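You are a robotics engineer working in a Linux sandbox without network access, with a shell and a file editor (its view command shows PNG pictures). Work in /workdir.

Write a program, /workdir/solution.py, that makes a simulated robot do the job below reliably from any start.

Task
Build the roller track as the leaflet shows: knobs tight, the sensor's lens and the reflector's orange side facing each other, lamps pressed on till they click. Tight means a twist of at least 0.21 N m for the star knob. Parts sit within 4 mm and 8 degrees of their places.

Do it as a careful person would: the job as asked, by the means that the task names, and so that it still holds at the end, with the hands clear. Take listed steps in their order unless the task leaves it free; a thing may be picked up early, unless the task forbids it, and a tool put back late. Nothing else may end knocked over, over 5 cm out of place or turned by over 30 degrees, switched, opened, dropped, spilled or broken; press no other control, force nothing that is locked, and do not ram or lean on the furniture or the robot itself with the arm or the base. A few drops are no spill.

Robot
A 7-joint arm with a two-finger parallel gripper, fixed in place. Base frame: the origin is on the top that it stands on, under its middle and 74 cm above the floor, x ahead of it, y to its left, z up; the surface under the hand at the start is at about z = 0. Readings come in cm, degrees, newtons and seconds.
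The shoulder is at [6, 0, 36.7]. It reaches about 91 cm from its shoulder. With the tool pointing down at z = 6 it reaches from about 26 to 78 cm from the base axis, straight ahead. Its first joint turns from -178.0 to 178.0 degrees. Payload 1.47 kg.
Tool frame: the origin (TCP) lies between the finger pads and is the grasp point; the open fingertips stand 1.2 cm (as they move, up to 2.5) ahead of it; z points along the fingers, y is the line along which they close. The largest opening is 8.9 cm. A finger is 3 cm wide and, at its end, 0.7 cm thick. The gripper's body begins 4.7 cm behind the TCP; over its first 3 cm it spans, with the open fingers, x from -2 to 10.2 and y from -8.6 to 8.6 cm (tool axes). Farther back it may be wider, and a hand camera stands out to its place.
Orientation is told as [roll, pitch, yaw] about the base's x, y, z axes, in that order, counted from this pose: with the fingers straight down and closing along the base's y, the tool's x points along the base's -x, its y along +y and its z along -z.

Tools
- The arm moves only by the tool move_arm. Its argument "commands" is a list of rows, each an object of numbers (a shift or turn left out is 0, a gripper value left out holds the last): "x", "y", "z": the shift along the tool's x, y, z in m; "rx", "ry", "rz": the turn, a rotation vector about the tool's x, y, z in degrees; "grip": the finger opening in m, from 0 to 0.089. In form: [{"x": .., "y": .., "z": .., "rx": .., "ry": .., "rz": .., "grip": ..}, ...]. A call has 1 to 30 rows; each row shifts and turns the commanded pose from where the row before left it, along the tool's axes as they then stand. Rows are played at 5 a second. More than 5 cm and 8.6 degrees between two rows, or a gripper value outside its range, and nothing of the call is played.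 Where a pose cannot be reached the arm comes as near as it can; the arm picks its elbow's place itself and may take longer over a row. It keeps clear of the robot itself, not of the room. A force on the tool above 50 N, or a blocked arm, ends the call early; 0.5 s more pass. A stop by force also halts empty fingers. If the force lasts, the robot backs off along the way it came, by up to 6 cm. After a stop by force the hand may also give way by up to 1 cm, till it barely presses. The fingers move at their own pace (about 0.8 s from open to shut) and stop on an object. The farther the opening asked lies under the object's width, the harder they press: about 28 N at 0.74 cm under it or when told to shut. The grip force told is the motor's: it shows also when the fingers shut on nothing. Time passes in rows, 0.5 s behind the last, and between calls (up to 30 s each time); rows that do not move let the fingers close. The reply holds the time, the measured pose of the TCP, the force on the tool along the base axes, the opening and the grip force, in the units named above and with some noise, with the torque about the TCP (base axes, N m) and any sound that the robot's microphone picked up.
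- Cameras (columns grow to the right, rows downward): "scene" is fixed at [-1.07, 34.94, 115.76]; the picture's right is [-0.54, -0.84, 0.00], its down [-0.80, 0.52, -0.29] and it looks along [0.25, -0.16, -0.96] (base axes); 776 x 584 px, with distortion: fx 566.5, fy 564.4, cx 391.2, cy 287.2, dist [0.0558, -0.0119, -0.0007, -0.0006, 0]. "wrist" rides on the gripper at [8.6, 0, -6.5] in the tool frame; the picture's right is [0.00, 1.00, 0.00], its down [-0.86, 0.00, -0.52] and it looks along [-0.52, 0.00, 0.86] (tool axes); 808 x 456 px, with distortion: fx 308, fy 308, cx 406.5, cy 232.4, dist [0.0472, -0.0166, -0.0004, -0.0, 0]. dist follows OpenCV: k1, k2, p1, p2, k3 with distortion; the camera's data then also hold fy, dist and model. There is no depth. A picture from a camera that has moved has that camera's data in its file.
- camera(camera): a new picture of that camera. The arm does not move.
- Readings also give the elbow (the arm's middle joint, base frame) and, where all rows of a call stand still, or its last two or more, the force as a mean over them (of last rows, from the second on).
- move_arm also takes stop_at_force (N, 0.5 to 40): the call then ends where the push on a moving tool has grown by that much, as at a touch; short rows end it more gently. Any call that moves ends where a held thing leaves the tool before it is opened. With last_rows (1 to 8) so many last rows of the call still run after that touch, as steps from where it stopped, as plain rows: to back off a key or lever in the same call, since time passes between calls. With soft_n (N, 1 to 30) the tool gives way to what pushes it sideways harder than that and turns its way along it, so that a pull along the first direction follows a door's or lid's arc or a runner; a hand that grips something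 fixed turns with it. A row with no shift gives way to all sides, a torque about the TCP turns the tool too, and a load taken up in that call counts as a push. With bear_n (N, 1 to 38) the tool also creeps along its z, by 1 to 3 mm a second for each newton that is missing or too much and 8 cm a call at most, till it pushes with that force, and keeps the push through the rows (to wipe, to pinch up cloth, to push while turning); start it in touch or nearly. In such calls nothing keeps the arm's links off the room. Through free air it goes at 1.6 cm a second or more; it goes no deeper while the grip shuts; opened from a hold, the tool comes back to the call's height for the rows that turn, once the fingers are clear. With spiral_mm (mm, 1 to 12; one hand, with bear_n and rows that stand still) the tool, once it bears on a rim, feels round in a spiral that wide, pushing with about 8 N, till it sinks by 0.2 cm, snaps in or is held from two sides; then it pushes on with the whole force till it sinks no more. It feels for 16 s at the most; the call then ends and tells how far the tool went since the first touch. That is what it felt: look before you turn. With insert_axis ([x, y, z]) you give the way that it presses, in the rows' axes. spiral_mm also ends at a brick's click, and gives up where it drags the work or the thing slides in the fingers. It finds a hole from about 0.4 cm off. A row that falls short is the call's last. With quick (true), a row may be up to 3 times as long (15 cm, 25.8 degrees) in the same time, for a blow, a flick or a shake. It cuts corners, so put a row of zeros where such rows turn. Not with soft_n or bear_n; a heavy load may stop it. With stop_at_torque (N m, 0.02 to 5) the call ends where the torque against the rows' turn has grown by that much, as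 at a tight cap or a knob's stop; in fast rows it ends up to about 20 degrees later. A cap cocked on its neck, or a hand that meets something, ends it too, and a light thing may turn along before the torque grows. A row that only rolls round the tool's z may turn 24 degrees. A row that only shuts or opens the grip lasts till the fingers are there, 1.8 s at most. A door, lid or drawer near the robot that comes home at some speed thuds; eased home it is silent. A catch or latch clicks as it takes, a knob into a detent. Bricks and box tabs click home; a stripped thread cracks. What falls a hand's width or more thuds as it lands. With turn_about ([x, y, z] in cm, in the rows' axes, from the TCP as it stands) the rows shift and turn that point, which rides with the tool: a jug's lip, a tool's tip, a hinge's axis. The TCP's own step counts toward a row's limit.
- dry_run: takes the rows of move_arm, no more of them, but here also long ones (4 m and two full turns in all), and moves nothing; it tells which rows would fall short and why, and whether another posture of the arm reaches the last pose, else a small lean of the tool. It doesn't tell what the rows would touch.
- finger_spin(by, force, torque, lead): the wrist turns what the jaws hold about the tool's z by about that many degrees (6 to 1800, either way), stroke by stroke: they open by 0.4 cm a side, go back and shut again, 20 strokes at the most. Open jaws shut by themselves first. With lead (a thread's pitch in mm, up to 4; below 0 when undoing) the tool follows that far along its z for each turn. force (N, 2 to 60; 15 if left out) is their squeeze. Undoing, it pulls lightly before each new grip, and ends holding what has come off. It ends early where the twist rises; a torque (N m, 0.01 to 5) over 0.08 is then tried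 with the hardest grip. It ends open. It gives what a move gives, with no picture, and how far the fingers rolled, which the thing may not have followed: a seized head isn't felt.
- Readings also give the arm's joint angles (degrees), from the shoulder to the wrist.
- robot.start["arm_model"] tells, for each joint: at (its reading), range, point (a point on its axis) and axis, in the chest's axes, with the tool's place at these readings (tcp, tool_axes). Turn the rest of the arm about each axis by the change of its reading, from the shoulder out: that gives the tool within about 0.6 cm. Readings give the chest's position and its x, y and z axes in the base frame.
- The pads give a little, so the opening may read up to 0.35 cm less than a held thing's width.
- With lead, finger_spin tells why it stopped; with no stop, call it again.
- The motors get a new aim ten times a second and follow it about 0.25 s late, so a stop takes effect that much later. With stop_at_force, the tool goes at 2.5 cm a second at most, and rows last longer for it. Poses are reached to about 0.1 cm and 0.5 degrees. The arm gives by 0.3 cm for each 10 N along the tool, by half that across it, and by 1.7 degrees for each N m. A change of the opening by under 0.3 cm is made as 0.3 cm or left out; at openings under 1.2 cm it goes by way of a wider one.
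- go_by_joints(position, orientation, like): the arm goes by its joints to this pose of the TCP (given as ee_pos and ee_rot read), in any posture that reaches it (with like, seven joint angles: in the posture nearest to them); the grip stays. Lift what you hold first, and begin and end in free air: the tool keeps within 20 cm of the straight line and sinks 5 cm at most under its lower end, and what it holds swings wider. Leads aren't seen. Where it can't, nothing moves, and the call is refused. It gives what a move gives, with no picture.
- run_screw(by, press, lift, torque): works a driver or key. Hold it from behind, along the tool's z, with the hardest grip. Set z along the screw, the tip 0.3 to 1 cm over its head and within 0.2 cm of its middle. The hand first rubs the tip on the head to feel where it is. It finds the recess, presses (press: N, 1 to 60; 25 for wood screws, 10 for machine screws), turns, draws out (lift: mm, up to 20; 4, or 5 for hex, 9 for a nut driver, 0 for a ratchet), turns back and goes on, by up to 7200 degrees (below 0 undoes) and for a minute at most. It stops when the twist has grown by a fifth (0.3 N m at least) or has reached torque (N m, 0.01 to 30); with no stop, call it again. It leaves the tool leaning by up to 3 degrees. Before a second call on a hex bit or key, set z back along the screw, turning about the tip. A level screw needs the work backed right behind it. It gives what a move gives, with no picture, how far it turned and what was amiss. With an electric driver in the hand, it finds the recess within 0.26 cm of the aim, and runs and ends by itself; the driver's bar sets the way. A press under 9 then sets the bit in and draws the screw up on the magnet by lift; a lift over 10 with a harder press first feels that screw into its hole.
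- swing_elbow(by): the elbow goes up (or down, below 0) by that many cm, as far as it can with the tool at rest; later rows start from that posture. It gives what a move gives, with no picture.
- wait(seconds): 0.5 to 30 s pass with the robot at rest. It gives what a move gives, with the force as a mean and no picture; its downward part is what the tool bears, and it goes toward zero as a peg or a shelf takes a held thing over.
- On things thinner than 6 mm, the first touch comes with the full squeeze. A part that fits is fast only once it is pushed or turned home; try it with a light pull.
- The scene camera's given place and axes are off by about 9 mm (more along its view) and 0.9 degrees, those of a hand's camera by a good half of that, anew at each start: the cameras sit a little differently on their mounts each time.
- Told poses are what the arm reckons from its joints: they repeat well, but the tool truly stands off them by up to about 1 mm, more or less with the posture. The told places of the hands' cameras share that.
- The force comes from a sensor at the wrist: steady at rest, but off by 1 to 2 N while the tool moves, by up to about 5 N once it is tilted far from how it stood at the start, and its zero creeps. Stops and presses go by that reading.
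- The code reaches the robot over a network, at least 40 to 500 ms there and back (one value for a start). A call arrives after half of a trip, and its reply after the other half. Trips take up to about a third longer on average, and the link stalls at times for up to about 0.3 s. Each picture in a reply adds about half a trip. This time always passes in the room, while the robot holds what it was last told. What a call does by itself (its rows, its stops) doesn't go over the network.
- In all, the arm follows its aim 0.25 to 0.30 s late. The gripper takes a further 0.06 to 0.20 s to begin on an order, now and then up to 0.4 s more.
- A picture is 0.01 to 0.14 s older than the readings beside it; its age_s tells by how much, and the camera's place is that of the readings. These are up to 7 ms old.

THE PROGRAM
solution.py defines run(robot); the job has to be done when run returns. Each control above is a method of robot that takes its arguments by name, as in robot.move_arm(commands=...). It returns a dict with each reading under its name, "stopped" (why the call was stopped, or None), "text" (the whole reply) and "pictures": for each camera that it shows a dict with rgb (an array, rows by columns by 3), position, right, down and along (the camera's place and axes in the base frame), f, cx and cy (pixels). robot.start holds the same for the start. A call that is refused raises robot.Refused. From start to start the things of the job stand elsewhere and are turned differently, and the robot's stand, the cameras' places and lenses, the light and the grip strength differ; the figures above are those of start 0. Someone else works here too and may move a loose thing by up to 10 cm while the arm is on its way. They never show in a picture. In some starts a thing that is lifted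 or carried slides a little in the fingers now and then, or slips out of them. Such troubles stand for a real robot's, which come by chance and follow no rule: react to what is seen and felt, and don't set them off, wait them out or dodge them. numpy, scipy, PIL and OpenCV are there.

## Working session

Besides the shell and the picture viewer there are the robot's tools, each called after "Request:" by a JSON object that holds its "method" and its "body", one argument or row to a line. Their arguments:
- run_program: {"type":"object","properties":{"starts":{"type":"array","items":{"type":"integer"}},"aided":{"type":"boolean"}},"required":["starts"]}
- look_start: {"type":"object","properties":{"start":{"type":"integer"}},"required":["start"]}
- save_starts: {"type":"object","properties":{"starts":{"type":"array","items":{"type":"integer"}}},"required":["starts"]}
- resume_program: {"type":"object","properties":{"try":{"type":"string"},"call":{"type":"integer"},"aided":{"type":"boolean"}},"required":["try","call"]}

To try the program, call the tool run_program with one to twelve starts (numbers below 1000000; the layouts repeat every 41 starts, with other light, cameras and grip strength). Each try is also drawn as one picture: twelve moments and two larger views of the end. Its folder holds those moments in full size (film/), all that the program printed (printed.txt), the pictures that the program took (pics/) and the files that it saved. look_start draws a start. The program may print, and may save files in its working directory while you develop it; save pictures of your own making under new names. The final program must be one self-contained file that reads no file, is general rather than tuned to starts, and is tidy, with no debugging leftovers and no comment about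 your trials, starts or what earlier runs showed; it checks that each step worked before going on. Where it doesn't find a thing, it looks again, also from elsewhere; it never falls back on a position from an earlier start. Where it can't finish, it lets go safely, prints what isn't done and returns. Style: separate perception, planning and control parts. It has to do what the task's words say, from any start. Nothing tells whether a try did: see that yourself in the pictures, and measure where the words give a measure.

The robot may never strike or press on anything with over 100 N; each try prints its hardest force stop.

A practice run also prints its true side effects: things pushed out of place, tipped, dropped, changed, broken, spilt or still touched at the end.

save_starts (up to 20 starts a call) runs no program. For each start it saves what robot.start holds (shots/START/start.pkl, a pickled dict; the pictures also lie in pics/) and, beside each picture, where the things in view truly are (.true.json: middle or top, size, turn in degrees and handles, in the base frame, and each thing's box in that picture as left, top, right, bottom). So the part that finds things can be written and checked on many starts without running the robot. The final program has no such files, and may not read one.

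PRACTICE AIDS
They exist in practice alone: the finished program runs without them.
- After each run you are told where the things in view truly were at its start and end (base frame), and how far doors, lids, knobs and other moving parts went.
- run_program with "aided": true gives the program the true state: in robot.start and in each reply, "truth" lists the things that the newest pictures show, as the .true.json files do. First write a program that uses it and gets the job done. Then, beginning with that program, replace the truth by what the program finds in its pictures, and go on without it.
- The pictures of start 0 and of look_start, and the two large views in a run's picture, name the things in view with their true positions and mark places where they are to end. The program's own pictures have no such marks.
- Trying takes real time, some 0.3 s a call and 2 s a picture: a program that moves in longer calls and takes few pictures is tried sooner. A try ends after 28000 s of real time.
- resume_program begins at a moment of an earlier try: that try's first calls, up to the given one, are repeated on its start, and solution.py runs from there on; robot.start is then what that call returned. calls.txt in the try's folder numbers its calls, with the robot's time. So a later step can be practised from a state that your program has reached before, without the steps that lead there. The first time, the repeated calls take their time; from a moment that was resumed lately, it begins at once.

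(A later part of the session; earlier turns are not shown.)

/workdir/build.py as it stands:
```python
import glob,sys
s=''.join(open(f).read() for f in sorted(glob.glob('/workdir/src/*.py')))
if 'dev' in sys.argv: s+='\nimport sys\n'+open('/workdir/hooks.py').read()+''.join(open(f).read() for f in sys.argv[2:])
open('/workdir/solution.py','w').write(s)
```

```bash
cd /workdir && sed -n 8,82p src/c_shapes.py; for r in runs/0[2-4]*/log.txt; do awk '/ADVANCE end stop/{f=1} /ADVANCE far/{f=0} f' $r | grep -E "held score|lowered|as_left end|spiral" | head -7 | awk -v r=$(basename $(dirname $r)) '{ $1="";$2=""; printf "%s %s\n", r, substr($0,1,110)}'; done | grep -v "^043" | awk '{k=$1; if(k!=p) print ""; p=k; print}' | tail -120
```

```text
VIVID = (BLUE, CYAN, YELLOW, ORANGE, RED, GREEN, AMBER)

# The frame's x points to the lamp's side, its y from the end stop to the first roller.
FRAME_TOP = 6.2
ROLLER_SLOTS = 17.85 - 4.6 * np.arange(8)
STOP_SLOT = -18.52
STUDS = [(x, y) for x in (10.0, -10.0) for y in (15.2, -11.8)]
STUD_TOP = 7.3
SOCKET_X, SOCKET_Y = 12.55, -3.95
POST, POST_SEAT = (13.7, 6.0), 11.2
RAIL_PLATE = 0.3
RACK_SLOTS = 4.18 * np.arange(8) - 16.0
RACK_STOP, RACK_FLOOR, RACK_AXLE, RACK_TOP = 16.7, 0.8, 2.4, 2.8
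BOARD_TOP = 1.2
PEGS = [(-12.0 + 7.5 * i, 3.0) for i in range(4)]
HOLDERS = [(-11.5, -3.0), (-4.5, -3.0)]
LAMP_HEIGHT = 3.5
KNOB_TORQUE, KNOB_LEAD = 0.3, 1.25
LAMP_PUSHES, DRAG_PUSH = (28, 36), 5
WIDE = 8.9


def socket_shape(x, y, zs, paint):
    walls = []
    for side in (-1, 1):
        walls.append(box((x + side * 0.58, x + side * 1.25), around(y, 1.25), zs, paint))
        walls.append(box(around(x, 0.58), (y + side * 0.58, y + side * 1.25), zs, paint))
    return union(walls)


def frame_shape():
    pieces = []
    cuts = [-20.45, *around(STOP_SLOT, 0.28)]
    cuts += [edge for slot in ROLLER_SLOTS[::-1] for edge in around(slot, 0.6)] + [20.45]
    whole = around(0, 20.45)
    for side in (-1, 1):
        strip = (7.8 * side, 9.0 * side)
        pieces += [box(strip, cuts[i:i + 2], (5.0, FRAME_TOP), BLUE) for i in range(0, len(cuts), 2)]
        pieces += [box(strip, (cuts[2], 20.45), (3.7, 5.0), BLUE), box(strip, cuts[:2], (3.0, 5.0), BLUE),
                   box(strip, (cuts[2], -17.0), (3.0, 3.7), BLUE), box(strip, (-20.45, -17.0), (2.5, 3.0), BLUE),
                   box((9.0 * side, 11.3 * side), whole, (4.2, FRAME_TOP), BLUE),
                   box((9.0 * side, 9.8 * side), whole, (0.3, 4.2), BLUE),
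                   box((9.0 * side, 12.0 * side), whole, (0.0, 0.3), BLUE),
                   socket_shape(SOCKET_X * side, SOCKET_Y, (3.7, FRAME_TOP), BLUE)]
    pieces += [box((-9.0, 9.0), around(y, 0.97), (0.0, 2.15), METAL) for y in (-15.0, 0.0, 15.0)]
    pieces += [rod(0.3, (FRAME_TOP, STUD_TOP), METAL, stud) for stud in STUDS]
    pieces += [box((11.3, 15.6), around(POST[1], 2.0), (5.2, FRAME_TOP), BLUE),
               rod(0.75, (FRAME_TOP, 10.2), BLACK, POST), rod(1.86, (10.2, POST_SEAT), BLACK, POST),
               rod(0.9, (POST_SEAT, POST_SEAT + 0.65), BLACK, POST)]
    return union(pieces)


def rack_shape():
    cuts = [-18.0] + [edge for slot in RACK_SLOTS for edge in around(slot, 0.55)] + [RACK_STOP - 0.4]
    pieces = [box((-18.0, 18.1), (-9.45, 9.45), (0, RACK_FLOOR), WOOD)]
    for side in (-1, 1):
        wall = (7.65 * side, 9.45 * side)
        pieces += [box(cuts[i:i + 2], wall, (2.1, RACK_TOP), WOOD) for i in range(0, len(cuts), 2)]
        pieces += [box((cuts[0], cuts[-1]), wall, (RACK_FLOOR, 2.1), WOOD),
                   box((15.3, cuts[-1]), (4.9 * side, 7.65 * side), (RACK_FLOOR, RACK_TOP), WOOD),
                   box((17.1, 18.1), (4.9 * side, 9.45 * side), (RACK_FLOOR, RACK_TOP), WOOD)]
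    return union(pieces)


def board_shape():
    pieces = [box((-15.0, 15.0), (-5.5, 5.5), (0, BOARD_TOP), WOOD)]
    pieces += [rod(0.27, (BOARD_TOP, 2.1), WOOD, peg) for peg in PEGS]
    pieces += [socket_shape(x, y, (BOARD_TOP, 2.8), WOOD) for x, y in HOLDERS]
    return union(pieces)


def roller_shape(paint):
    return union([rod(1.25, (-7.15, 7.15), paint), rod(0.3, (-8.8, 8.8), METAL),
                  rod(1.22, (7.15, 7.3), BLACK), rod(1.22, (-7.3, -7.15), BLACK)])

037_start83   held score 0.79 shift [-0.01 0. 0. ] turn [ 0.02 -0.05 -0.02] err [-0.13 0.01 0.05]
037_start83   held score 0.79 shift [-0.01 0. 0. ] turn [ 0.01 -0.04 -0.02] err [-0.08 -0.03 0.02]
037_start83   lowered, above 1.3
037_start83   move_arm {'bear_n': 10, 'spiral_mm': 4} [ -0.17 -18.54 7.92] w 0.38 F [1.8, -3.1, 6.7] None [] [] t the tool
037_start83   refit as_left end stop score 0.71 moved [0.2 0.8] err [ 0.04 -0.04 0.01]

037_start84   held score 0.57 shift [-0. 0.01 -0. ] turn [ 0.01 -1.17 -0.28] err [-0.2 -0.13 0.11]
037_start84   held score 0.58 shift [-0. 0. -0.] turn [ 0.02 -0.08 -0.03] err [-0.24 -0.15 0.12]
037_start84   held score 0.59 shift [-0. 0. -0.] turn [ 0.02 -0.05 -0. ] err [-0.19 -0.11 0.07]
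037_start84   lowered, above 0.27
037_start84   refit as_left end stop score 0.0 moved [0.25 1.31]
037_start84   held score 0.51 shift [-0.01 0.01 -0. ] turn [-0. 0.21 -0. ] err [-0.09 -0.14 0.06]
037_start84   held score 0.5 shift [ 0.01 0. -0. ] turn [0. 0.14 0.04] err [-0.19 0.04 0.02]

037_start86   held score 0.81 shift [ 0.02 -0.01 0. ] turn [-0.11 -0.06 -0.08] err [-0.04 0.07 0.05]
037_start86   held score 0.82 shift [-0. -0. 0.] turn [-0.03 -0.04 0.02] err [-0.04 0. -0.02]
037_start86   held score 0.83 shift [ 0. -0. 0.] turn [-0.02 -0.03 0.02] err [-0.07 -0.01 -0.01]
037_start86   lowered, above 0.04
037_start86   refit as_left end stop score 0.97 moved [0.06 0.07] err [-0.01 0.01 0. ]

037_start88   held score 0.67 shift [-0.02 0. 0. ] turn [ 0.04 -0.08 0.22] err [-0.04 -0.06 0.07]
037_start88   held score 0.71 shift [-0.01 -0. 0. ] turn [ 0.01 -0.12 -0. ] err [-0.06 -0.02 0.1 ]
037_start88   held score 0.72 shift [-0.01 -0. 0. ] turn [ 0.02 -0.11 0.01] err [-0.05 -0.01 0.08]
037_start88   lowered, above 0.01
037_start88   refit as_left end stop score 0.88 moved [0.03 0.38] err [-0.1 -0.07 0. ]

037_start90   held score 0.29 shift [-0.06 0. 0. ] turn [ 0.04 -0.07 0.07] err [ 0.02 -0.09 0.01]
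037_start90   held score 0.3 shift [-0.01 -0. 0. ] turn [ 0.03 -0.07 -0.01] err [-0.05 -0.03 -0.05]
037_start90   held score 0.32 shift [-0.01 0. 0. ] turn [ 0.03 -0.08 -0. ] err [-0.02 -0.01 -0. ]
037_start90   lowered, above 0.01
037_start90   refit as_left end stop score 0.9 moved [0.09 0.39] err [ 0.02 -0.15 0. ]

037_start92   held score 0.64 shift [ 0.05 -0. -0. ] turn [-0.05 0.04 -0.07] err [0.1 0. 0.01]
037_start92   held score 0.7 shift [-0.11 -0. 0. ] turn [-0.02 1. -0.02] err [-0. 0.05 0. ]
037_start92   held score 0.73 shift [ 0.05 0. -0. ] turn [ 0. -0.01 -0. ] err [ 0.09 -0.01 -0.03]
037_start92   lowered, above 0.02
037_start92   refit as_left end stop score 0.93 moved [0.04 0.04] err [0.11 0.02 0. ]

037_start94   held score 0.91 shift [-0. 0. -0.] turn [-0.03 -0.02 0.16] err [-0.02 -0.09 0.05]
037_start94   held score 0.94 shift [ 0. -0. -0.] turn [-0.01 -0.01 0.02] err [-0.09 0.01 0.05]
037_start94   held score 0.91 shift [ 0. 0. -0.] turn [-0.02 -0.02 0.02] err [-0.02 -0.07 0.1 ]
037_start94   lowered, above 0.04
037_start94   refit as_left end stop score 0.97 moved [0.03 0.12] err [-0.03 -0.01 -0. ]

037_start95   held score 0.11 shift [-0.03 0. 0. ] turn [-0. 5.22 0.03] err [-0.34 -0.05 0.04]
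037_start95   held score 0.18 shift [0.1 0.01 0. ] turn [-0.05 0.09 -0.35] err [-0.12 0.11 -0.02]
037_start95   held score 0.18 shift [0.11 0.01 0. ] turn [-0.05 0.09 -0.35] err [-0.12 0.14 -0.05]
037_start95   held score 0.18 shift [0.11 0.01 0. ] turn [-0.05 0.1 -0.35] err [-0.08 0.09 0.03]
037_start95   held score 0.18 shift [0.1 0.01 0. ] turn [-0.05 0.1 -0.34] err [-0.12 0.13 0.02]
037_start95   lowered, above -0.28
037_start95   refit as_left end stop score 0.0 moved [0.76 0.25]

037_start97   held score 0.2 shift [-0.57 0. 0. ] turn [0.06 0. 0.08] err [-0.49 -0.02 0.33]
037_start97   held score 0.19 shift [-0.57 0. 0. ] turn [0.06 0. 0.06] err [-0.47 0.02 0.42]
037_start97   held score 0.19 shift [-0.59 0. 0. ] turn [0.06 0. 0.06] err [-0.51 -0. 0.33]
037_start97   lowered, above 0.14
037_start97   refit as_left end stop score 0.87 moved [0.11 0.47] err [0.07 0.01 0. ]

037_start99   held score 0.83 shift [-0.16 0.01 0. ] turn [ 0.12 -2.52 0.19] err [-0.1 0.05 0.25]
037_start99   held score 0.82 shift [-0. 0. 0.] turn [ 0.04 -0.02 -0.01] err [-0.14 0.05 0.28]
037_start99   held score 0.82 shift [0. 0. 0.] turn [ 0.03 -0.01 -0.02] err [-0.2 0.09 0.21]
037_start99   lowered, above 1.77
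037_start99   move_arm {'bear_n': 10, 'spiral_mm': 4} [ -0.07 -18.71 8. ] w 0.4 F [0.0, -0.6, 0.0] stopped in row 2: it sa
037_start99   refit as_left end stop score 0.98 moved [0.24 0.38] err [-0.02 0.04 0. ]

038_start123   held score 0.7 shift [ 0.02 0.04 -0. ] turn [-0.07 0.19 -0.08] err [ 0.33 -0.06 0.26]
038_start123   held score 0.75 shift [ 0.02 0.01 -0. ] turn [-0.02 0.01 -0.07] err [ 0.29 -0.11 0.22]
038_start123   held score 0.75 shift [-0.01 0. 0. ] turn [-0.01 0.01 -0.02] err [ 0.3 -0.08 0.21]
038_start123   lowered, above 0.17
038_start123   move_arm {'bear_n': 10, 'spiral_mm': 4} [-6.03 38.02 5.31] w 6.95 F [3.2, 0.6, 2.8] None [] [] tool's z of: 
038_start123   refit as_left end stop score 0.0 moved [0.37 0.62]
038_start123   held score 0.51 shift [-0.09 0.01 -0. ] turn [-0.1 -0.13 0.07] err [ 0.19 -0.03 0.07]

038_start125   held score 0.52 shift [ 0.17 -0.01 0. ] turn [-0.04 13.28 -0.21] err [-0.24 0.29 0.2 ]
038_start125   held score 0.57 shift [ 0. -0. 0.] turn [-0.02 0.01 -0.04] err [-0.09 0.34 0.16]
038_start125   held score 0.58 shift [ 0. -0. 0.] turn [-0.03 0. 0.01] err [-0.12 0.37 0.21]
038_start125   lowered, above 0.1
038_start125   move_arm {'bear_n': 10, 'spiral_mm': 4} [-8.99 36.86 5.47] w 7.0 F [0.8, 1.3, 5.3] None [] [] bout the tool'
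038_start125   refit as_left end stop score 0.04 moved [0.2 4.23]
038_start125   held score 0.55 shift [-0.37 0.02 0. ] turn [-0.04 -1.89 0.31] err [ 0.28 -0.06 0.22]

038_start127   held score 0.05 shift [-0.04 -0. 0. ] turn [-0. -0. -0.01]
038_start127   held score 0.67 shift [ 0.02 0. -0.01] turn [-0. 0.13 -0.08] err [ 0.11 -0.21 0.11]
038_start127   held score 0.68 shift [ 0. 0. -0.] turn [ 0.01 0.03 -0.02] err [ 0.16 -0.2 0.19]
038_start127   held score 0.69 shift [-0. -0. -0.] turn [ 0.01 -0.01 0. ] err [ 0.21 -0.18 0.17]
038_start127   lowered, above -0.04
038_start127   move_arm {'bear_n': 10, 'spiral_mm': 4} [-22.81 36.76 5.8 ] w 6.99 F [-1.3, -1.1, 6.3] None [] [] e tool's z
038_start127   refit as_left end stop score 0.0 moved [0.15 0.92]

038_start128   held score 0.74 shift [ 0.1 -0. -0. ] turn [0. 0.07 0.01] err [-0.25 -0.03 0.12]
038_start128   held score 0.73 shift [ 0.1 0. -0. ] turn [0.01 0.03 0.02] err [-0.3 -0.21 0.13]
038_start128   held score 0.74 shift [ 0.06 -0. -0. ] turn [ 0. -0.01 0. ] err [-0.32 -0.24 0.12]
038_start128   lowered, above 0.01
038_start128   move_arm {'bear_n': 10, 'spiral_mm': 4} [-2.42 30.58 5.78] w 7.0 F [-1.2, -3.0, 9.0] None [] [] he tool's z 
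038_start128   refit as_left end stop score 0.07 moved [0.35 0.45] err [-0.94 -0.07 2.04]
038_start128   held score 0.47 shift [-0.02 -0.02 -0.01] turn [0.09 0.32 0.24] err [0.02 0.11 0.15]

038_start139   held score 0.66 shift [ 0. -0. -0.] turn [-0.05 0.04 0.07] err [-0.02 -0. -0.02]
038_start139   held score 0.69 shift [ 0.01 -0. -0. ] turn [-0.04 0.05 0.02] err [ 0.02 -0.07 -0. ]
038_start139   held score 0.69 shift [-0. -0. -0.] turn [-0.02 0.06 0.01] err [-0.01 -0.08 0.03]
038_start139   lowered, above 1.09
038_start139   refit as_left end stop score 0.9 moved [0.17 0.32] err [ 0.09 -0.09 0.01]

038_start144   held score 0.91 shift [-0.13 0.01 0. ] turn [0.07 0. 0.15] err [ 0.07 0.01 -0.03]
038_start144   held score 0.91 shift [-0.03 0. 0. ] turn [ 0.04 0. -0.04] err [0.11 0.04 0.03]
038_start144   held score 0.91 shift [-0.02 0. 0. ] turn [ 0.02 0. -0.01] err [ 0.13 0.03 -0.02]
038_start144   lowered, above -0.05
038_start144   refit as_left end stop score 0.9 moved [0.17 0. ] err [0.05 0.03 0. ]

040_start127   held score 0.31 shift [0.04 0.01 0. ] turn [-0. 0.24 -0.2 ] err [-0.07 0.09 0.23]
040_start127   held score 0.34 shift [0. 0.01 0. ] turn [-0. 0.12 -0.11] err [-0.07 0.08 0.18]
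040_start127   held score 0.47 shift [0.19 0.01 0. ] turn [-0.02 -1.44 -0.24] err [ 0.02 -0.1 0.35]
040_start127   lowered, above 0.04
040_start127   refit as_left end stop score 0.72 moved [0.11 1.15] err [-0.08 -0.1 0.21]

041_start127   held score 0.41 shift [-0.03 0.01 0. ] turn [-0.01 0.2 -0.21] err [-0.08 0.1 0.25]
041_start127   held score 0.6 shift [0.19 0.01 0. ] turn [-0.03 -1.36 -0.25] err [-0.02 -0.06 0.33]
041_start127   held score 0.65 shift [-0. 0.01 0. ] turn [-0.03 -0.03 -0.04] err [ 0.04 -0.08 0.33]
041_start127   lowered, above 0.23
041_start127   refit as_left end stop score 0.73 moved [0.2 0.41] err [-0.07 0.05 0.01]
```

```bash
cd /workdir && python3 build.py && python3 v/lint.py && cp solution.py final_044.py && rm -rf src_044 && cp -r src src_044 && python3 -c "import ast;ast.parse(open('solution.py').read())" && grep -c "open(\|pickle\|truth" solution.py
```

```text
dups []
unused ['run']
attrs never read set()
long [] lines 2773
2
```

Request:
{"method": "run_program", "body": {
  "starts": [205,207,210,212,214,217,219,222,225,228,231,233]
}}

```text
start 205: the program ran to its end; ended at 1853 s after 643 calls; force stops 0; side effects: none; picture: runs/044_start205/film.png
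truly, at the start (base frame, cm): steel roller middle [21.5, 42.9, 1.2], turned 27.0 degrees; steel roller middle [32.1, 51.7, 2.4], turned -5.0 degrees; steel roller middle [40.5, 51.0, 2.4], turned -5.0 degrees; steel roller middle [44.7, 50.6, 2.4], turned -5.0 degrees; steel roller middle [53.0, 49.8, 2.4], turned -5.0 degrees; steel roller middle [57.2, 49.5, 2.4], turned -5.0 degrees; brake roller middle [36.3, 51.3, 2.4], turned -5.0 degrees; brake roller middle [48.8, 50.2, 2.4], turned -5.0 degrees; end stop middle [60.6, 49.2, 4.3], turned -5.0 degrees; guide rail middle [35.5, -11.7, 1.2], turned 0.0 degrees; guide rail middle [34.1, -18.2, 1.2], turned 1.0 degrees; parcel sensor middle [20.2, -33.4, 5.2], turned -61.0 degrees; reflector middle [28.4, -28.3, 5.2], turned 174.0 degrees; star knob middle [38.9, -31.0, 2.7], turned -119.0 degrees; star knob middle [57.5, -13.9, 1.5], turned -133.0 degrees; star knob middle [49.0, -2.6, 1.5], turned 2.0 degrees
truly, at the end (base frame, cm): steel roller middle [32.6, 31.9, 5.3], turned -90.0 degrees; steel roller middle [32.5, 27.2, 5.3], turned -90.0 degrees; steel roller middle [32.6, 22.6, 5.3], turned -90.0 degrees; steel roller middle [32.5, 18.0, 5.3], turned -90.0 degrees; steel roller middle [32.6, 13.4, 5.3], turned -90.0 degrees; steel roller middle [32.6, 8.8, 5.3], turned -90.0 degrees; brake roller middle [32.5, 4.2, 5.3], turned -90.0 degrees; brake roller middle [32.5, -0.4, 5.3], turned -90.0 degrees; end stop middle [32.3, -4.5, 6.5], turned -90.0 degrees; guide rail middle [42.1, 15.6, 7.4], turned 90.0 degrees; guide rail middle [23.1, 15.7, 7.4], turned -90.0 degrees; parcel sensor middle [20.0, 10.0, 8.2], turned 90.0 degrees; reflector middle [45.1, 10.0, 8.2], turned -90.0 degrees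; star knob middle [22.5, 2.2, 8.4], turned -158.0 degrees; star knob middle [22.5, 29.2, 8.4], turned -119.0 degrees; star knob middle [42.5, 2.2, 8.4], turned -46.0 degrees
Looking again: the end stop is not seen in its place.
The roller track is built.

start 207: the program ran to its end; ended at 1854 s after 647 calls; force stops 0; side effects: none; picture: runs/044_start207/film.png
truly, at the start (base frame, cm): steel roller middle [10.1, 43.0, 1.2], turned 178.0 degrees; steel roller middle [25.9, 43.1, 2.4], turned 3.0 degrees; steel roller middle [34.3, 43.5, 2.4], turned 3.0 degrees; steel roller middle [38.5, 43.8, 2.4], turned 3.0 degrees; steel roller middle [46.9, 44.2, 2.4], turned 3.0 degrees; steel roller middle [51.1, 44.4, 2.4], turned 3.0 degrees; brake roller middle [30.1, 43.3, 2.4], turned 3.0 degrees; brake roller middle [42.7, 44.0, 2.4], turned 3.0 degrees; end stop middle [54.5, 44.6, 4.3], turned 3.0 degrees; guide rail middle [36.6, -17.2, 1.2], turned -1.0 degrees; guide rail middle [35.5, -22.9, 1.2], turned 0.0 degrees; parcel sensor middle [16.0, -35.3, 4.0], turned -98.0 degrees; reflector middle [28.2, -31.3, 5.2], turned 87.0 degrees; star knob middle [44.5, -44.5, 1.5], turned 151.0 degrees; star knob middle [35.6, -42.5, 1.5], turned 128.0 degrees; star knob middle [47.2, -3.6, 1.5], turned -7.0 degrees
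truly, at the end (base frame, cm): steel roller middle [32.6, 3.8, 5.3], turned 90.0 degrees; steel roller middle [32.5, 22.2, 5.3], turned -90.0 degrees; steel roller middle [32.4, 26.8, 5.3], turned -90.0 degrees; steel roller middle [32.6, 17.6, 5.3], turned -90.0 degrees; steel roller middle [32.6, 13.0, 5.3], turned -90.0 degrees; steel roller middle [32.5, 8.4, 5.3], turned -90.0 degrees; brake roller middle [32.7, -0.8, 5.3], turned -90.0 degrees; brake roller middle [32.6, -5.4, 5.3], turned -90.0 degrees; end stop middle [32.3, -9.6, 6.5], turned -90.0 degrees; guide rail middle [42.0, 10.7, 7.4], turned 90.0 degrees; guide rail middle [23.1, 10.8, 7.4], turned -90.0 degrees; parcel sensor middle [19.9, 5.1, 8.2], turned 90.0 degrees; reflector middle [45.0, 5.0, 8.2], turned -90.0 degrees; star knob middle [22.5, -2.8, 8.4], turned 163.0 degrees; star knob middle [42.5, -2.8, 8.4], turned -153.0 degrees; star knob middle [42.5, 24.2, 8.4], turned -137.0 degrees
Looking again: the brake roller slipped out of the fingers.
The roller track is built.

start 210: the program ran to its end; ended at 2203 s after 707 calls; force stops 0; side effects: none; picture: runs/044_start210/film.png
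truly, at the start (base frame, cm): steel roller middle [25.5, 50.1, 1.2], turned 0.0 degrees; steel roller middle [33.4, 49.8, 2.4], turned 2.0 degrees; steel roller middle [41.8, 50.2, 2.4], turned 2.0 degrees; steel roller middle [37.7, 36.3, 1.2], turned 85.0 degrees; steel roller middle [54.4, 50.7, 2.4], turned 2.0 degrees; steel roller middle [58.6, 50.9, 2.4], turned 2.0 degrees; brake roller middle [37.6, 50.0, 2.4], turned 2.0 degrees; brake roller middle [50.2, 50.6, 2.4], turned 2.0 degrees; end stop middle [62.0, 51.1, 4.3], turned 2.0 degrees; guide rail middle [49.3, 13.4, 1.2], turned 92.0 degrees; guide rail middle [35.5, -17.9, 1.2], turned 0.0 degrees; parcel sensor middle [32.2, -4.3, 4.0], turned 4.0 degrees; reflector middle [55.7, -23.4, 4.0], turned 103.0 degrees; star knob middle [13.9, -31.2, 1.5], turned 40.0 degrees; star knob middle [43.1, -12.2, 1.5], turned 4.0 degrees; star knob middle [26.7, 5.8, 1.5], turned -106.0 degrees
truly, at the end (base frame, cm): steel roller middle [32.6, 22.6, 5.3], turned -90.0 degrees; steel roller middle [32.6, 27.2, 5.3], turned -90.0 degrees; steel roller middle [32.5, 18.0, 5.3], turned -90.0 degrees; steel roller middle [32.5, 31.8, 5.3], turned 90.0 degrees; steel roller middle [32.6, 13.4, 5.3], turned -90.0 degrees; steel roller middle [32.6, 8.8, 5.3], turned -90.0 degrees; brake roller middle [32.5, 4.3, 5.3], turned -90.0 degrees; brake roller middle [32.5, -0.4, 5.3], turned -90.0 degrees; end stop middle [32.3, -4.6, 6.5], turned -90.0 degrees; guide rail middle [42.0, 15.7, 7.4], turned 90.0 degrees; guide rail middle [23.1, 15.7, 7.4], turned -90.0 degrees; parcel sensor middle [20.0, 10.0, 8.2], turned 90.0 degrees; reflector middle [45.0, 10.0, 8.2], turned -90.0 degrees; star knob middle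 [22.5, 2.2, 8.4], turned -151.0 degrees; star knob middle [42.5, 29.2, 8.4], turned 12.0 degrees; star knob middle [22.5, 29.2, 8.4], turned -180.0 degrees
Looking again: the steel roller slipped out of the fingers.
Looking again: the end stop is not seen in its place.
Looking again: the fingers did not close on the star knob.
Looking again: the star knob slipped out of the fingers.
The roller track is built.

start 212: the program ran to its end; ended at 1816 s after 605 calls; force stops 0; side effects: none; picture: runs/044_start212/film.png
truly, at the start (base frame, cm): steel roller middle [20.1, 41.3, 2.4], turned 2.0 degrees; steel roller middle [9.9, 41.6, 1.2], turned 33.0 degrees; steel roller middle [32.7, 41.6, 2.4], turned 2.0 degrees; steel roller middle [36.9, 41.8, 2.4], turned 2.0 degrees; steel roller middle [60.7, 46.2, 1.2], turned -17.0 degrees; steel roller middle [49.5, 42.1, 2.4], turned 2.0 degrees; brake roller middle [28.5, 41.5, 2.4], turned 2.0 degrees; brake roller middle [41.1, 41.9, 2.4], turned 2.0 degrees; end stop middle [52.9, 42.2, 4.3], turned 2.0 degrees; guide rail middle [38.9, -17.6, 1.2], turned 0.0 degrees; guide rail middle [35.5, -22.9, 1.2], turned 0.0 degrees; parcel sensor middle [17.9, -27.8, 4.0], turned 84.0 degrees; reflector middle [45.1, -43.7, 4.0], turned -95.0 degrees; star knob middle [27.0, -42.5, 1.5], turned 9.0 degrees; star knob middle [29.5, -3.3, 1.5], turned 2.0 degrees; star knob middle [13.6, -29.0, 1.5], turned -85.0 degrees
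truly, at the end (base frame, cm): steel roller middle [32.7, 17.6, 5.3], turned -90.0 degrees; steel roller middle [32.6, 8.5, 5.3], turned -90.0 degrees; steel roller middle [32.5, 26.9, 5.3], turned -90.0 degrees; steel roller middle [32.7, 22.2, 5.3], turned -90.0 degrees; steel roller middle [32.6, 3.8, 5.3], turned -90.0 degrees; steel roller middle [32.6, 13.0, 5.3], turned -90.0 degrees; brake roller middle [32.6, -0.8, 5.3], turned -90.0 degrees; brake roller middle [32.6, -5.3, 5.3], turned -90.0 degrees; end stop middle [32.7, -9.5, 6.5], turned -90.0 degrees; guide rail middle [42.1, 10.7, 7.4], turned 90.0 degrees; guide rail middle [23.0, 10.8, 7.4], turned -90.0 degrees; parcel sensor middle [20.0, 5.0, 8.2], turned 90.0 degrees; reflector middle [45.0, 5.1, 8.2], turned -90.0 degrees; star knob middle [42.5, -2.8, 8.4], turned -12.0 degrees; star knob middle [22.5, -2.8, 8.4], turned -74.0 degrees; star knob middle [22.5, 24.2, 8.4], turned 40.0 degrees
The roller track is built.

start 214: the program ran to its end; ended at 1851 s after 631 calls; force stops 0; side effects: none; picture: runs/044_start214/film.png
truly, at the start (base frame, cm): steel roller middle [21.2, 45.2, 2.4], turned 12.0 degrees; steel roller middle [29.4, 46.8, 2.4], turned 12.0 degrees; steel roller middle [32.7, 15.4, 1.2], turned 80.0 degrees; steel roller middle [60.4, 43.3, 1.2], turned -163.0 degrees; steel roller middle [45.9, 50.2, 2.4], turned 12.0 degrees; brake roller middle [25.3, 46.0, 2.4], turned 12.0 degrees; brake roller middle [37.7, 48.5, 2.4], turned 12.0 degrees; end stop middle [49.2, 50.9, 4.3], turned 12.0 degrees; guide rail middle [32.9, -17.6, 1.2], turned 0.0 degrees; guide rail middle [38.8, -23.6, 1.2], turned 0.0 degrees; parcel sensor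 middle [12.1, -27.0, 4.0], turned -155.0 degrees; reflector middle [16.3, -31.1, 4.0], turned 8.0 degrees; star knob middle [55.4, -35.5, 1.5], turned 94.0 degrees; star knob middle [28.4, -38.9, 2.7], turned 96.0 degrees; star knob middle [27.1, -30.4, 2.7], turned 22.0 degrees; star knob middle [50.7, -8.0, 1.5], turned 84.0 degrees
truly, at the end (base frame, cm): steel roller middle [32.6, 13.1, 5.3], turned 90.0 degrees; steel roller middle [32.6, 17.7, 5.3], turned -90.0 degrees; steel roller middle [32.6, 22.2, 5.3], turned -90.0 degrees; steel roller middle [32.6, 26.8, 5.3], turned 90.0 degrees; steel roller middle [32.6, 3.9, 5.3], turned 90.0 degrees; steel roller middle [32.6, 8.5, 5.3], turned -90.0 degrees; brake roller middle [32.6, -0.7, 5.3], turned -90.0 degrees; brake roller middle [32.6, -5.4, 5.3], turned -90.0 degrees; end stop middle [32.4, -9.5, 6.5], turned -90.0 degrees; guide rail middle [42.0, 10.8, 7.4], turned 90.0 degrees; guide rail middle [23.1, 10.6, 7.4], turned -90.0 degrees; parcel sensor middle [19.9, 5.1, 8.2], turned 90.0 degrees; reflector middle [45.0, 5.0, 8.2], turned -90.0 degrees; star knob middle [22.5, -2.8, 8.4], turned 152.0 degrees; star knob middle [22.5, 24.2, 8.4], turned -134.0 degrees; star knob middle [42.5, -2.8, 8.4], turned 29.0 degrees
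Looking again: the end stop is not seen in its place.
Looking again: the fingers did not close on the star knob.
Looking again: the reflector does not sit as it should.
The roller track is built.

start 217: the program ran to its end; ended at 2254 s after 791 calls; force stops 0; side effects: none; picture: runs/044_start217/film.png
truly, at the start (base frame, cm): steel roller middle [9.9, 48.4, 1.2], turned 17.0 degrees; steel roller middle [33.0, 21.4, 1.2], turned 129.0 degrees; steel roller middle [34.4, 53.0, 2.4], turned 4.0 degrees; steel roller middle [38.6, 53.3, 2.4], turned 4.0 degrees; steel roller middle [47.0, 53.9, 2.4], turned 4.0 degrees; steel roller middle [61.0, 51.0, 1.2], turned 4.0 degrees; brake roller middle [30.2, 52.7, 2.4], turned 4.0 degrees; brake roller middle [42.8, 53.6, 2.4], turned 4.0 degrees; end stop middle [54.5, 54.4, 4.3], turned 4.0 degrees; guide rail middle [29.1, -10.3, 1.2], turned -3.0 degrees; guide rail middle [34.3, -17.9, 1.2], turned 1.0 degrees; parcel sensor middle [30.6, -39.3, 4.0], turned 120.0 degrees; reflector middle [31.6, -28.6, 5.2], turned 135.0 degrees; star knob middle [14.8, -37.1, 1.5], turned 29.0 degrees; star knob middle [37.3, 2.3, 1.5], turned 165.0 degrees; star knob middle [55.2, -24.7, 1.5], turned -150.0 degrees
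truly, at the end (base frame, cm): steel roller middle [32.5, 18.0, 5.3], turned -90.0 degrees; steel roller middle [32.6, 31.9, 5.3], turned 90.0 degrees; steel roller middle [32.5, 27.2, 5.3], turned -90.0 degrees; steel roller middle [32.6, 22.6, 5.3], turned -90.0 degrees; steel roller middle [32.6, 13.4, 5.3], turned -90.0 degrees; steel roller middle [32.6, 8.9, 5.3], turned 90.0 degrees; brake roller middle [32.6, 4.2, 5.3], turned -90.0 degrees; brake roller middle [32.6, -0.4, 5.3], turned -90.0 degrees; end stop middle [32.3, -4.5, 6.5], turned 90.0 degrees; guide rail middle [42.1, 15.8, 7.4], turned 90.0 degrees; guide rail middle [22.9, 15.6, 7.4], turned -91.0 degrees; parcel sensor middle [19.9, 10.1, 8.2], turned 90.0 degrees; reflector middle [45.0, 10.1, 8.2], turned -90.0 degrees; star knob middle [22.5, 29.2, 8.4], turned -115.0 degrees; star knob middle [22.5, 2.2, 8.4], turned -129.0 degrees; star knob middle [42.5, 2.2, 8.4], turned 144.0 degrees
Looking again: the guide rail slipped out of the fingers.
Looking again: the end stop does not go in.
Looking again: the end stop was left where the hand was.
Looking again: the end stop is not seen in its place.
Looking again: the star knob slipped out of the fingers.
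The roller track is built.

start 219: the program ran to its end; ended at 2224 s after 724 calls; force stops 0; side effects: none; picture: runs/044_start219/film.png
truly, at the start (base frame, cm): steel roller middle [19.5, 46.8, 2.4], turned -2.0 degrees; steel roller middle [31.4, 30.6, 1.2], turned -90.0 degrees; steel roller middle [32.1, 46.3, 2.4], turned -2.0 degrees; steel roller middle [36.3, 46.2, 2.4], turned -2.0 degrees; steel roller middle [44.7, 45.9, 2.4], turned -2.0 degrees; steel roller middle [60.6, 47.1, 1.2], turned 15.0 degrees; brake roller middle [10.7, 42.1, 1.2], turned 3.0 degrees; brake roller middle [40.5, 46.0, 2.4], turned -2.0 degrees; end stop middle [52.3, 45.6, 4.3], turned -2.0 degrees; guide rail middle [31.1, -16.3, 1.2], turned 4.0 degrees; guide rail middle [35.5, -22.9, 1.2], turned 0.0 degrees; parcel sensor middle [9.9, -48.2, 1.0], turned 55.0 degrees; reflector middle [48.4, -41.3, 4.0], turned -149.0 degrees; star knob middle [52.2, -34.3, 1.3], turned 2.0 degrees; star knob middle [21.2, -41.8, 1.5], turned 52.0 degrees; star knob middle [28.3, -28.3, 2.7], turned 133.0 degrees
truly, at the end (base frame, cm): steel roller middle [32.6, 8.4, 5.3], turned -90.0 degrees; steel roller middle [32.5, 26.8, 5.3], turned 90.0 degrees; steel roller middle [32.5, 22.2, 5.3], turned -90.0 degrees; steel roller middle [32.5, 17.6, 5.3], turned -90.0 degrees; steel roller middle [32.5, 13.0, 5.3], turned -90.0 degrees; steel roller middle [32.5, 3.8, 5.3], turned -90.0 degrees; brake roller middle [32.3, -0.8, 5.3], turned -90.0 degrees; brake roller middle [32.5, -5.4, 5.3], turned -90.0 degrees; end stop middle [32.7, -9.5, 6.5], turned -90.0 degrees; guide rail middle [42.0, 10.9, 7.4], turned 90.0 degrees; guide rail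 middle [23.0, 10.8, 7.4], turned -90.0 degrees; parcel sensor middle [19.9, 5.0, 8.2], turned 90.0 degrees; reflector middle [45.0, 5.0, 8.2], turned -90.0 degrees; star knob middle [42.5, -2.8, 8.4], turned 24.0 degrees; star knob middle [22.5, 24.2, 8.4], turned -177.0 degrees; star knob middle [22.5, -2.8, 8.4], turned 126.0 degrees
Looking again: the steel roller does not sit as it should.
Looking again: the star knob does not sit as it should.
Looking again: the star knob does not sit as it should.
Looking again: the camera did not get to where it can see.
Looking again: the arm did not get through.
Looking again: the arm did not get through.
Looking again: the arm did not get through.
Looking again: the camera did not get to where it can see.
The roller track is built.

start 222: the program ran to its end; ended at 2020 s after 913 calls; force stops 0; side effects: none; picture: runs/044_start222/film.png
truly, at the start (base frame, cm): steel roller middle [2.5, 44.3, 1.2], turned 90.0 degrees; steel roller middle [16.8, 46.5, 2.4], turned -9.0 degrees; steel roller middle [25.1, 45.1, 2.4], turned -9.0 degrees; steel roller middle [59.5, 48.1, 1.2], turned -159.0 degrees; steel roller middle [37.5, 43.2, 2.4], turned -9.0 degrees; steel roller middle [41.7, 42.5, 2.4], turned -9.0 degrees; brake roller middle [20.9, 45.8, 2.4], turned -9.0 degrees; brake roller middle [33.4, 43.8, 2.4], turned -9.0 degrees; end stop middle [45.0, 42.0, 4.3], turned -9.0 degrees; guide rail middle [43.5, -17.0, 1.2], turned 0.0 degrees; guide rail middle [35.5, -22.9, 1.2], turned 0.0 degrees; reflector middle [33.6, -30.2, 5.2], turned -105.0 degrees; star knob middle [32.3, -10.8, 1.5], turned 10.0 degrees; star knob middle [51.9, -35.0, 1.5], turned 19.0 degrees; star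 knob middle [53.6, -29.0, 1.5], turned -75.0 degrees; signal lamp middle [47.3, -45.6, 2.1], turned 23.0 degrees
truly, at the end (base frame, cm): steel roller middle [32.5, 8.4, 5.3], turned 90.0 degrees; steel roller middle [32.5, 13.0, 5.3], turned -90.0 degrees; steel roller middle [32.6, 17.6, 5.3], turned -90.0 degrees; steel roller middle [32.7, 3.8, 5.3], turned 90.0 degrees; steel roller middle [32.6, 26.8, 5.3], turned -90.0 degrees; steel roller middle [32.6, 22.2, 5.3], turned -90.0 degrees; brake roller middle [32.5, -5.4, 5.3], turned -90.0 degrees; brake roller middle [32.5, -0.8, 5.3], turned -90.0 degrees; end stop middle [32.0, -9.5, 6.5], turned -90.0 degrees; guide rail middle [43.5, -17.0, 1.2], turned 0.0 degrees; guide rail middle [35.5, -22.9, 1.2], turned 0.0 degrees; parcel sensor middle [19.5, -42.2, 4.0], turned 165.0 degrees; reflector middle [33.6, -30.2, 5.2], turned -105.0 degrees; star knob middle [5.5, -42.1, 2.0], turned 161.0 degrees; star knob middle [51.9, -35.0, 1.5], turned 19.0 degrees; star knob middle [53.6, -29.0, 1.5], turned -75.0 degrees
Looking again: the end stop is not seen in its place.
Looking again: the end stop is not seen in its place.
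Looking again: the end stop is not seen in its place.
Looking again: the end stop is not seen in its place.
Looking again: the end stop is not seen in its place.
Looking again: the end stop is not seen in its place.
Looking again: the end stop is not seen in its place.
Looking again: the end stop is not seen in its place.
Looking again: the end stop is not seen in its place.
Looking again: the end stop is not seen in its place.
Looking again: the end stop is not seen in its place.
Looking again: the end stop is not seen in its place.
Looking again: the end stop is not seen in its place.
Looking again: the end stop is not seen in its place.
Looking again: the end stop is not seen in its place.
Looking again: the end stop is not seen in its place.
Looking again: the end stop is not seen in its place.
Looking again: the end stop is not seen in its place.
Looking again: the end stop is not seen in its place.
Looking again: the end stop is not seen in its place.
Not done: end stop, far guide rail, near guide rail, star knob 1, star knob 2, star knob 3, star knob 4, reflector, sensor, green lamp, red lamp.

start 225: the program ran to its end; ended at 1800 s after 636 calls; force stops 0; side effects: none; picture: runs/044_start225/film.png
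truly, at the start (base frame, cm): steel roller middle [19.9, 36.3, 2.4], turned 3.0 degrees; steel roller middle [32.5, 36.9, 2.4], turned 3.0 degrees; steel roller middle [36.7, 37.1, 2.4], turned 3.0 degrees; steel roller middle [61.5, 37.5, 1.2], turned -12.0 degrees; steel roller middle [49.2, 37.7, 2.4], turned 3.0 degrees; brake roller middle [28.3, 36.7, 2.4], turned 3.0 degrees; brake roller middle [40.9, 37.3, 2.4], turned 3.0 degrees; end stop middle [52.6, 37.8, 4.3], turned 3.0 degrees; guide rail middle [32.8, -21.1, 1.2], turned 5.0 degrees; guide rail middle [35.5, -27.9, 1.2], turned 0.0 degrees; parcel sensor middle [37.6, -45.4, 4.0], turned 151.0 degrees; reflector middle [57.2, -31.1, 4.0], turned 8.0 degrees; star knob middle [34.1, -17.2, 1.5], turned -94.0 degrees; star knob middle [30.5, -46.8, 1.5], turned 56.0 degrees; star knob middle [32.3, -33.6, 2.7], turned 125.0 degrees; star knob middle [15.3, -47.7, 1.5], turned -115.0 degrees
truly, at the end (base frame, cm): steel roller middle [32.5, 12.6, 5.3], turned -90.0 degrees; steel roller middle [32.5, 3.4, 5.3], turned 90.0 degrees; steel roller middle [32.4, 21.8, 5.3], turned -90.0 degrees; steel roller middle [32.5, 17.2, 5.3], turned -90.0 degrees; steel roller middle [32.4, -1.2, 5.3], turned -90.0 degrees; steel roller middle [32.5, 8.1, 5.3], turned -90.0 degrees; brake roller middle [32.5, -5.7, 5.3], turned -90.0 degrees; brake roller middle [32.6, -10.4, 5.3], turned -90.0 degrees; end stop middle [32.5, -14.6, 6.5], turned -90.0 degrees; guide rail middle [42.0, 5.8, 7.4], turned 90.0 degrees; guide rail middle [22.9, 5.7, 7.4], turned -90.0 degrees; parcel sensor middle [19.9, 0.0, 8.2], turned 90.0 degrees; reflector middle [45.0, 0.0, 8.2], turned -90.0 degrees; star knob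 middle [22.5, -7.8, 8.4], turned -179.0 degrees; star knob middle [42.5, -7.8, 8.4], turned -168.0 degrees; star knob middle [42.5, 19.2, 8.4], turned -139.0 degrees
Looking again: the end stop is not seen in its place.
The roller track is built.

start 228: the program ran to its end; ended at 2132 s after 783 calls; force stops 0; side effects: none; picture: runs/044_start228/film.png
truly, at the start (base frame, cm): steel roller middle [-4.3, 40.1, 1.3], turned -35.0 degrees; steel roller middle [14.5, 41.6, 2.4], turned -2.0 degrees; steel roller middle [22.9, 41.3, 2.4], turned -2.0 degrees; steel roller middle [27.1, 41.2, 2.4], turned -2.0 degrees; steel roller middle [35.5, 41.0, 2.4], turned -2.0 degrees; steel roller middle [61.7, 34.3, 1.2], turned 56.0 degrees; brake roller middle [18.7, 41.5, 2.4], turned -2.0 degrees; brake roller middle [31.3, 41.1, 2.4], turned -2.0 degrees; end stop middle [43.1, 40.8, 4.3], turned -2.0 degrees; guide rail middle [30.3, -19.8, 1.2], turned 4.0 degrees; guide rail middle [31.1, -50.4, 1.2], turned 1.0 degrees; parcel sensor middle [15.4, -39.4, 4.0], turned -32.0 degrees; reflector middle [26.6, -28.3, 1.6], turned -90.0 degrees; star knob middle [33.5, -26.4, 1.5], turned 23.0 degrees; star knob middle [27.1, -3.8, 1.5], turned -68.0 degrees; star knob middle [15.5, -34.0, 1.5], turned 91.0 degrees
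truly, at the end (base frame, cm): steel roller middle [32.5, -1.2, 5.3], turned -90.0 degrees; steel roller middle [32.6, 8.0, 5.3], turned 90.0 degrees; steel roller middle [32.6, 12.6, 5.3], turned -90.0 degrees; steel roller middle [32.6, 17.3, 5.3], turned -90.0 degrees; steel roller middle [32.6, 21.8, 5.3], turned -90.0 degrees; steel roller middle [32.5, 3.5, 5.3], turned 90.0 degrees; brake roller middle [32.3, -10.4, 5.3], turned -90.0 degrees; brake roller middle [32.6, -5.7, 5.3], turned -90.0 degrees; end stop middle [32.5, -14.5, 6.5], turned -90.0 degrees; guide rail middle [42.0, 5.7, 7.4], turned 90.0 degrees; guide rail middle [23.0, 5.7, 7.4], turned -90.0 degrees; parcel sensor middle [20.0, 0.1, 8.2], turned 90.0 degrees; reflector middle [45.0, 0.0, 8.2], turned -90.0 degrees; star knob middle [22.5, 19.2, 8.4], turned -177.0 degrees; star knob middle [22.5, -7.8, 8.4], turned 135.0 degrees; star knob middle [42.5, -7.8, 8.4], turned -47.0 degrees
Looking again: the steel roller slipped out of the fingers.
Looking again: the guide rail slipped out of the fingers.
Looking again: the guide rail slipped out of the fingers.
Looking again: the reflector is not where it was.
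The roller track is built.

start 231: the program ran to its end; ended at 2111 s after 683 calls; force stops 0; side effects: none; picture: runs/044_start231/film.png
truly, at the start (base frame, cm): steel roller middle [17.0, 44.8, 1.7], turned 102.0 degrees; steel roller middle [24.2, 36.5, 1.2], turned -86.0 degrees; steel roller middle [36.3, 54.5, 2.4], turned 13.0 degrees; steel roller middle [40.4, 55.4, 2.4], turned 13.0 degrees; steel roller middle [48.5, 57.4, 2.4], turned 13.0 degrees; steel roller middle [52.6, 58.3, 2.4], turned 13.0 degrees; brake roller middle [22.3, 56.2, 2.0], turned 78.0 degrees; brake roller middle [44.5, 56.4, 2.4], turned 13.0 degrees; end stop middle [55.9, 59.1, 4.3], turned 13.0 degrees; guide rail middle [27.2, -11.9, 1.2], turned -1.0 degrees; guide rail middle [48.6, 14.6, 1.2], turned 91.0 degrees; parcel sensor middle [38.9, -27.4, 5.2], turned -47.0 degrees; reflector middle [12.5, -38.7, 4.0], turned 158.0 degrees; star knob middle [29.3, 2.0, 1.5], turned 166.0 degrees; star knob middle [52.3, -29.1, 1.5], turned 27.0 degrees; star knob middle [38.3, 3.6, 1.5], turned -99.0 degrees
truly, at the end (base frame, cm): steel roller middle [32.6, 27.3, 5.3], turned 90.0 degrees; steel roller middle [32.7, 31.8, 5.3], turned -90.0 degrees; steel roller middle [32.6, 22.6, 5.3], turned -90.0 degrees; steel roller middle [32.7, 18.0, 5.3], turned -90.0 degrees; steel roller middle [32.5, 13.5, 5.3], turned -90.0 degrees; steel roller middle [32.7, 8.8, 5.3], turned -90.0 degrees; brake roller middle [32.6, 4.2, 5.3], turned 90.0 degrees; brake roller middle [32.6, -0.4, 5.3], turned -90.0 degrees; end stop middle [32.6, -4.7, 6.5], turned 90.0 degrees; guide rail middle [42.1, 15.7, 7.4], turned 90.0 degrees; guide rail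 middle [23.1, 15.8, 7.4], turned -90.0 degrees; parcel sensor middle [19.9, 10.0, 8.2], turned 90.0 degrees; reflector middle [45.1, 10.1, 8.2], turned -90.0 degrees; star knob middle [42.5, 2.2, 8.4], turned -160.0 degrees; star knob middle [22.5, 29.2, 8.4], turned 14.0 degrees; star knob middle [22.5, 2.2, 8.4], turned -132.0 degrees
The roller track is built.

start 233: the program ran to its end; ended at 1848 s after 626 calls; force stops 0; side effects: none; picture: runs/044_start233/film.png
truly, at the start (base frame, cm): steel roller middle [28.0, 46.7, 2.4], turned -2.0 degrees; steel roller middle [32.2, 46.5, 2.4], turned -2.0 degrees; steel roller middle [40.6, 46.2, 2.4], turned -2.0 degrees; steel roller middle [44.8, 46.0, 2.4], turned -2.0 degrees; steel roller middle [53.2, 45.7, 2.4], turned -2.0 degrees; steel roller middle [57.4, 45.5, 2.4], turned -2.0 degrees; brake roller middle [11.3, 45.1, 1.2], turned -1.0 degrees; brake roller middle [49.0, 45.8, 2.4], turned -2.0 degrees; end stop middle [60.8, 45.4, 4.3], turned -2.0 degrees; guide rail middle [36.0, -17.7, 1.2], turned 3.0 degrees; guide rail middle [35.5, -22.9, 1.2], turned 0.0 degrees; parcel sensor middle [17.2, -12.0, 1.0], turned 13.0 degrees; reflector middle [35.2, -37.4, 5.2], turned 147.0 degrees; star knob middle [47.7, -36.6, 2.7], turned -171.0 degrees; star knob middle [47.6, -0.3, 1.5], turned -27.0 degrees; star knob middle [33.9, -28.2, 2.7], turned 113.0 degrees
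truly, at the end (base frame, cm): steel roller middle [32.5, 26.8, 5.3], turned -90.0 degrees; steel roller middle [32.5, 22.2, 5.3], turned -90.0 degrees; steel roller middle [32.6, 17.6, 5.3], turned -90.0 degrees; steel roller middle [32.5, 13.0, 5.3], turned -90.0 degrees; steel roller middle [32.5, 8.4, 5.3], turned -90.0 degrees; steel roller middle [32.5, 3.9, 5.3], turned -90.0 degrees; brake roller middle [32.5, -5.4, 5.3], turned -90.0 degrees; brake roller middle [32.6, -0.7, 5.3], turned -90.0 degrees; end stop middle [32.5, -9.6, 6.5], turned -90.0 degrees; guide rail middle [42.0, 10.7, 7.4], turned 90.0 degrees; guide rail middle [23.1, 10.8, 7.4], turned -90.0 degrees; parcel sensor middle [20.0, 5.0, 8.2], turned 90.0 degrees; reflector middle [45.0, 5.0, 8.2], turned -90.0 degrees; star knob middle [22.5, -2.8, 8.4], turned -172.0 degrees; star knob middle [22.5, 24.2, 8.4], turned -133.0 degrees; star knob middle [42.5, 24.2, 8.4], turned 77.0 degrees
Looking again: the star knob slipped out of the fingers.
The roller track is built.
```

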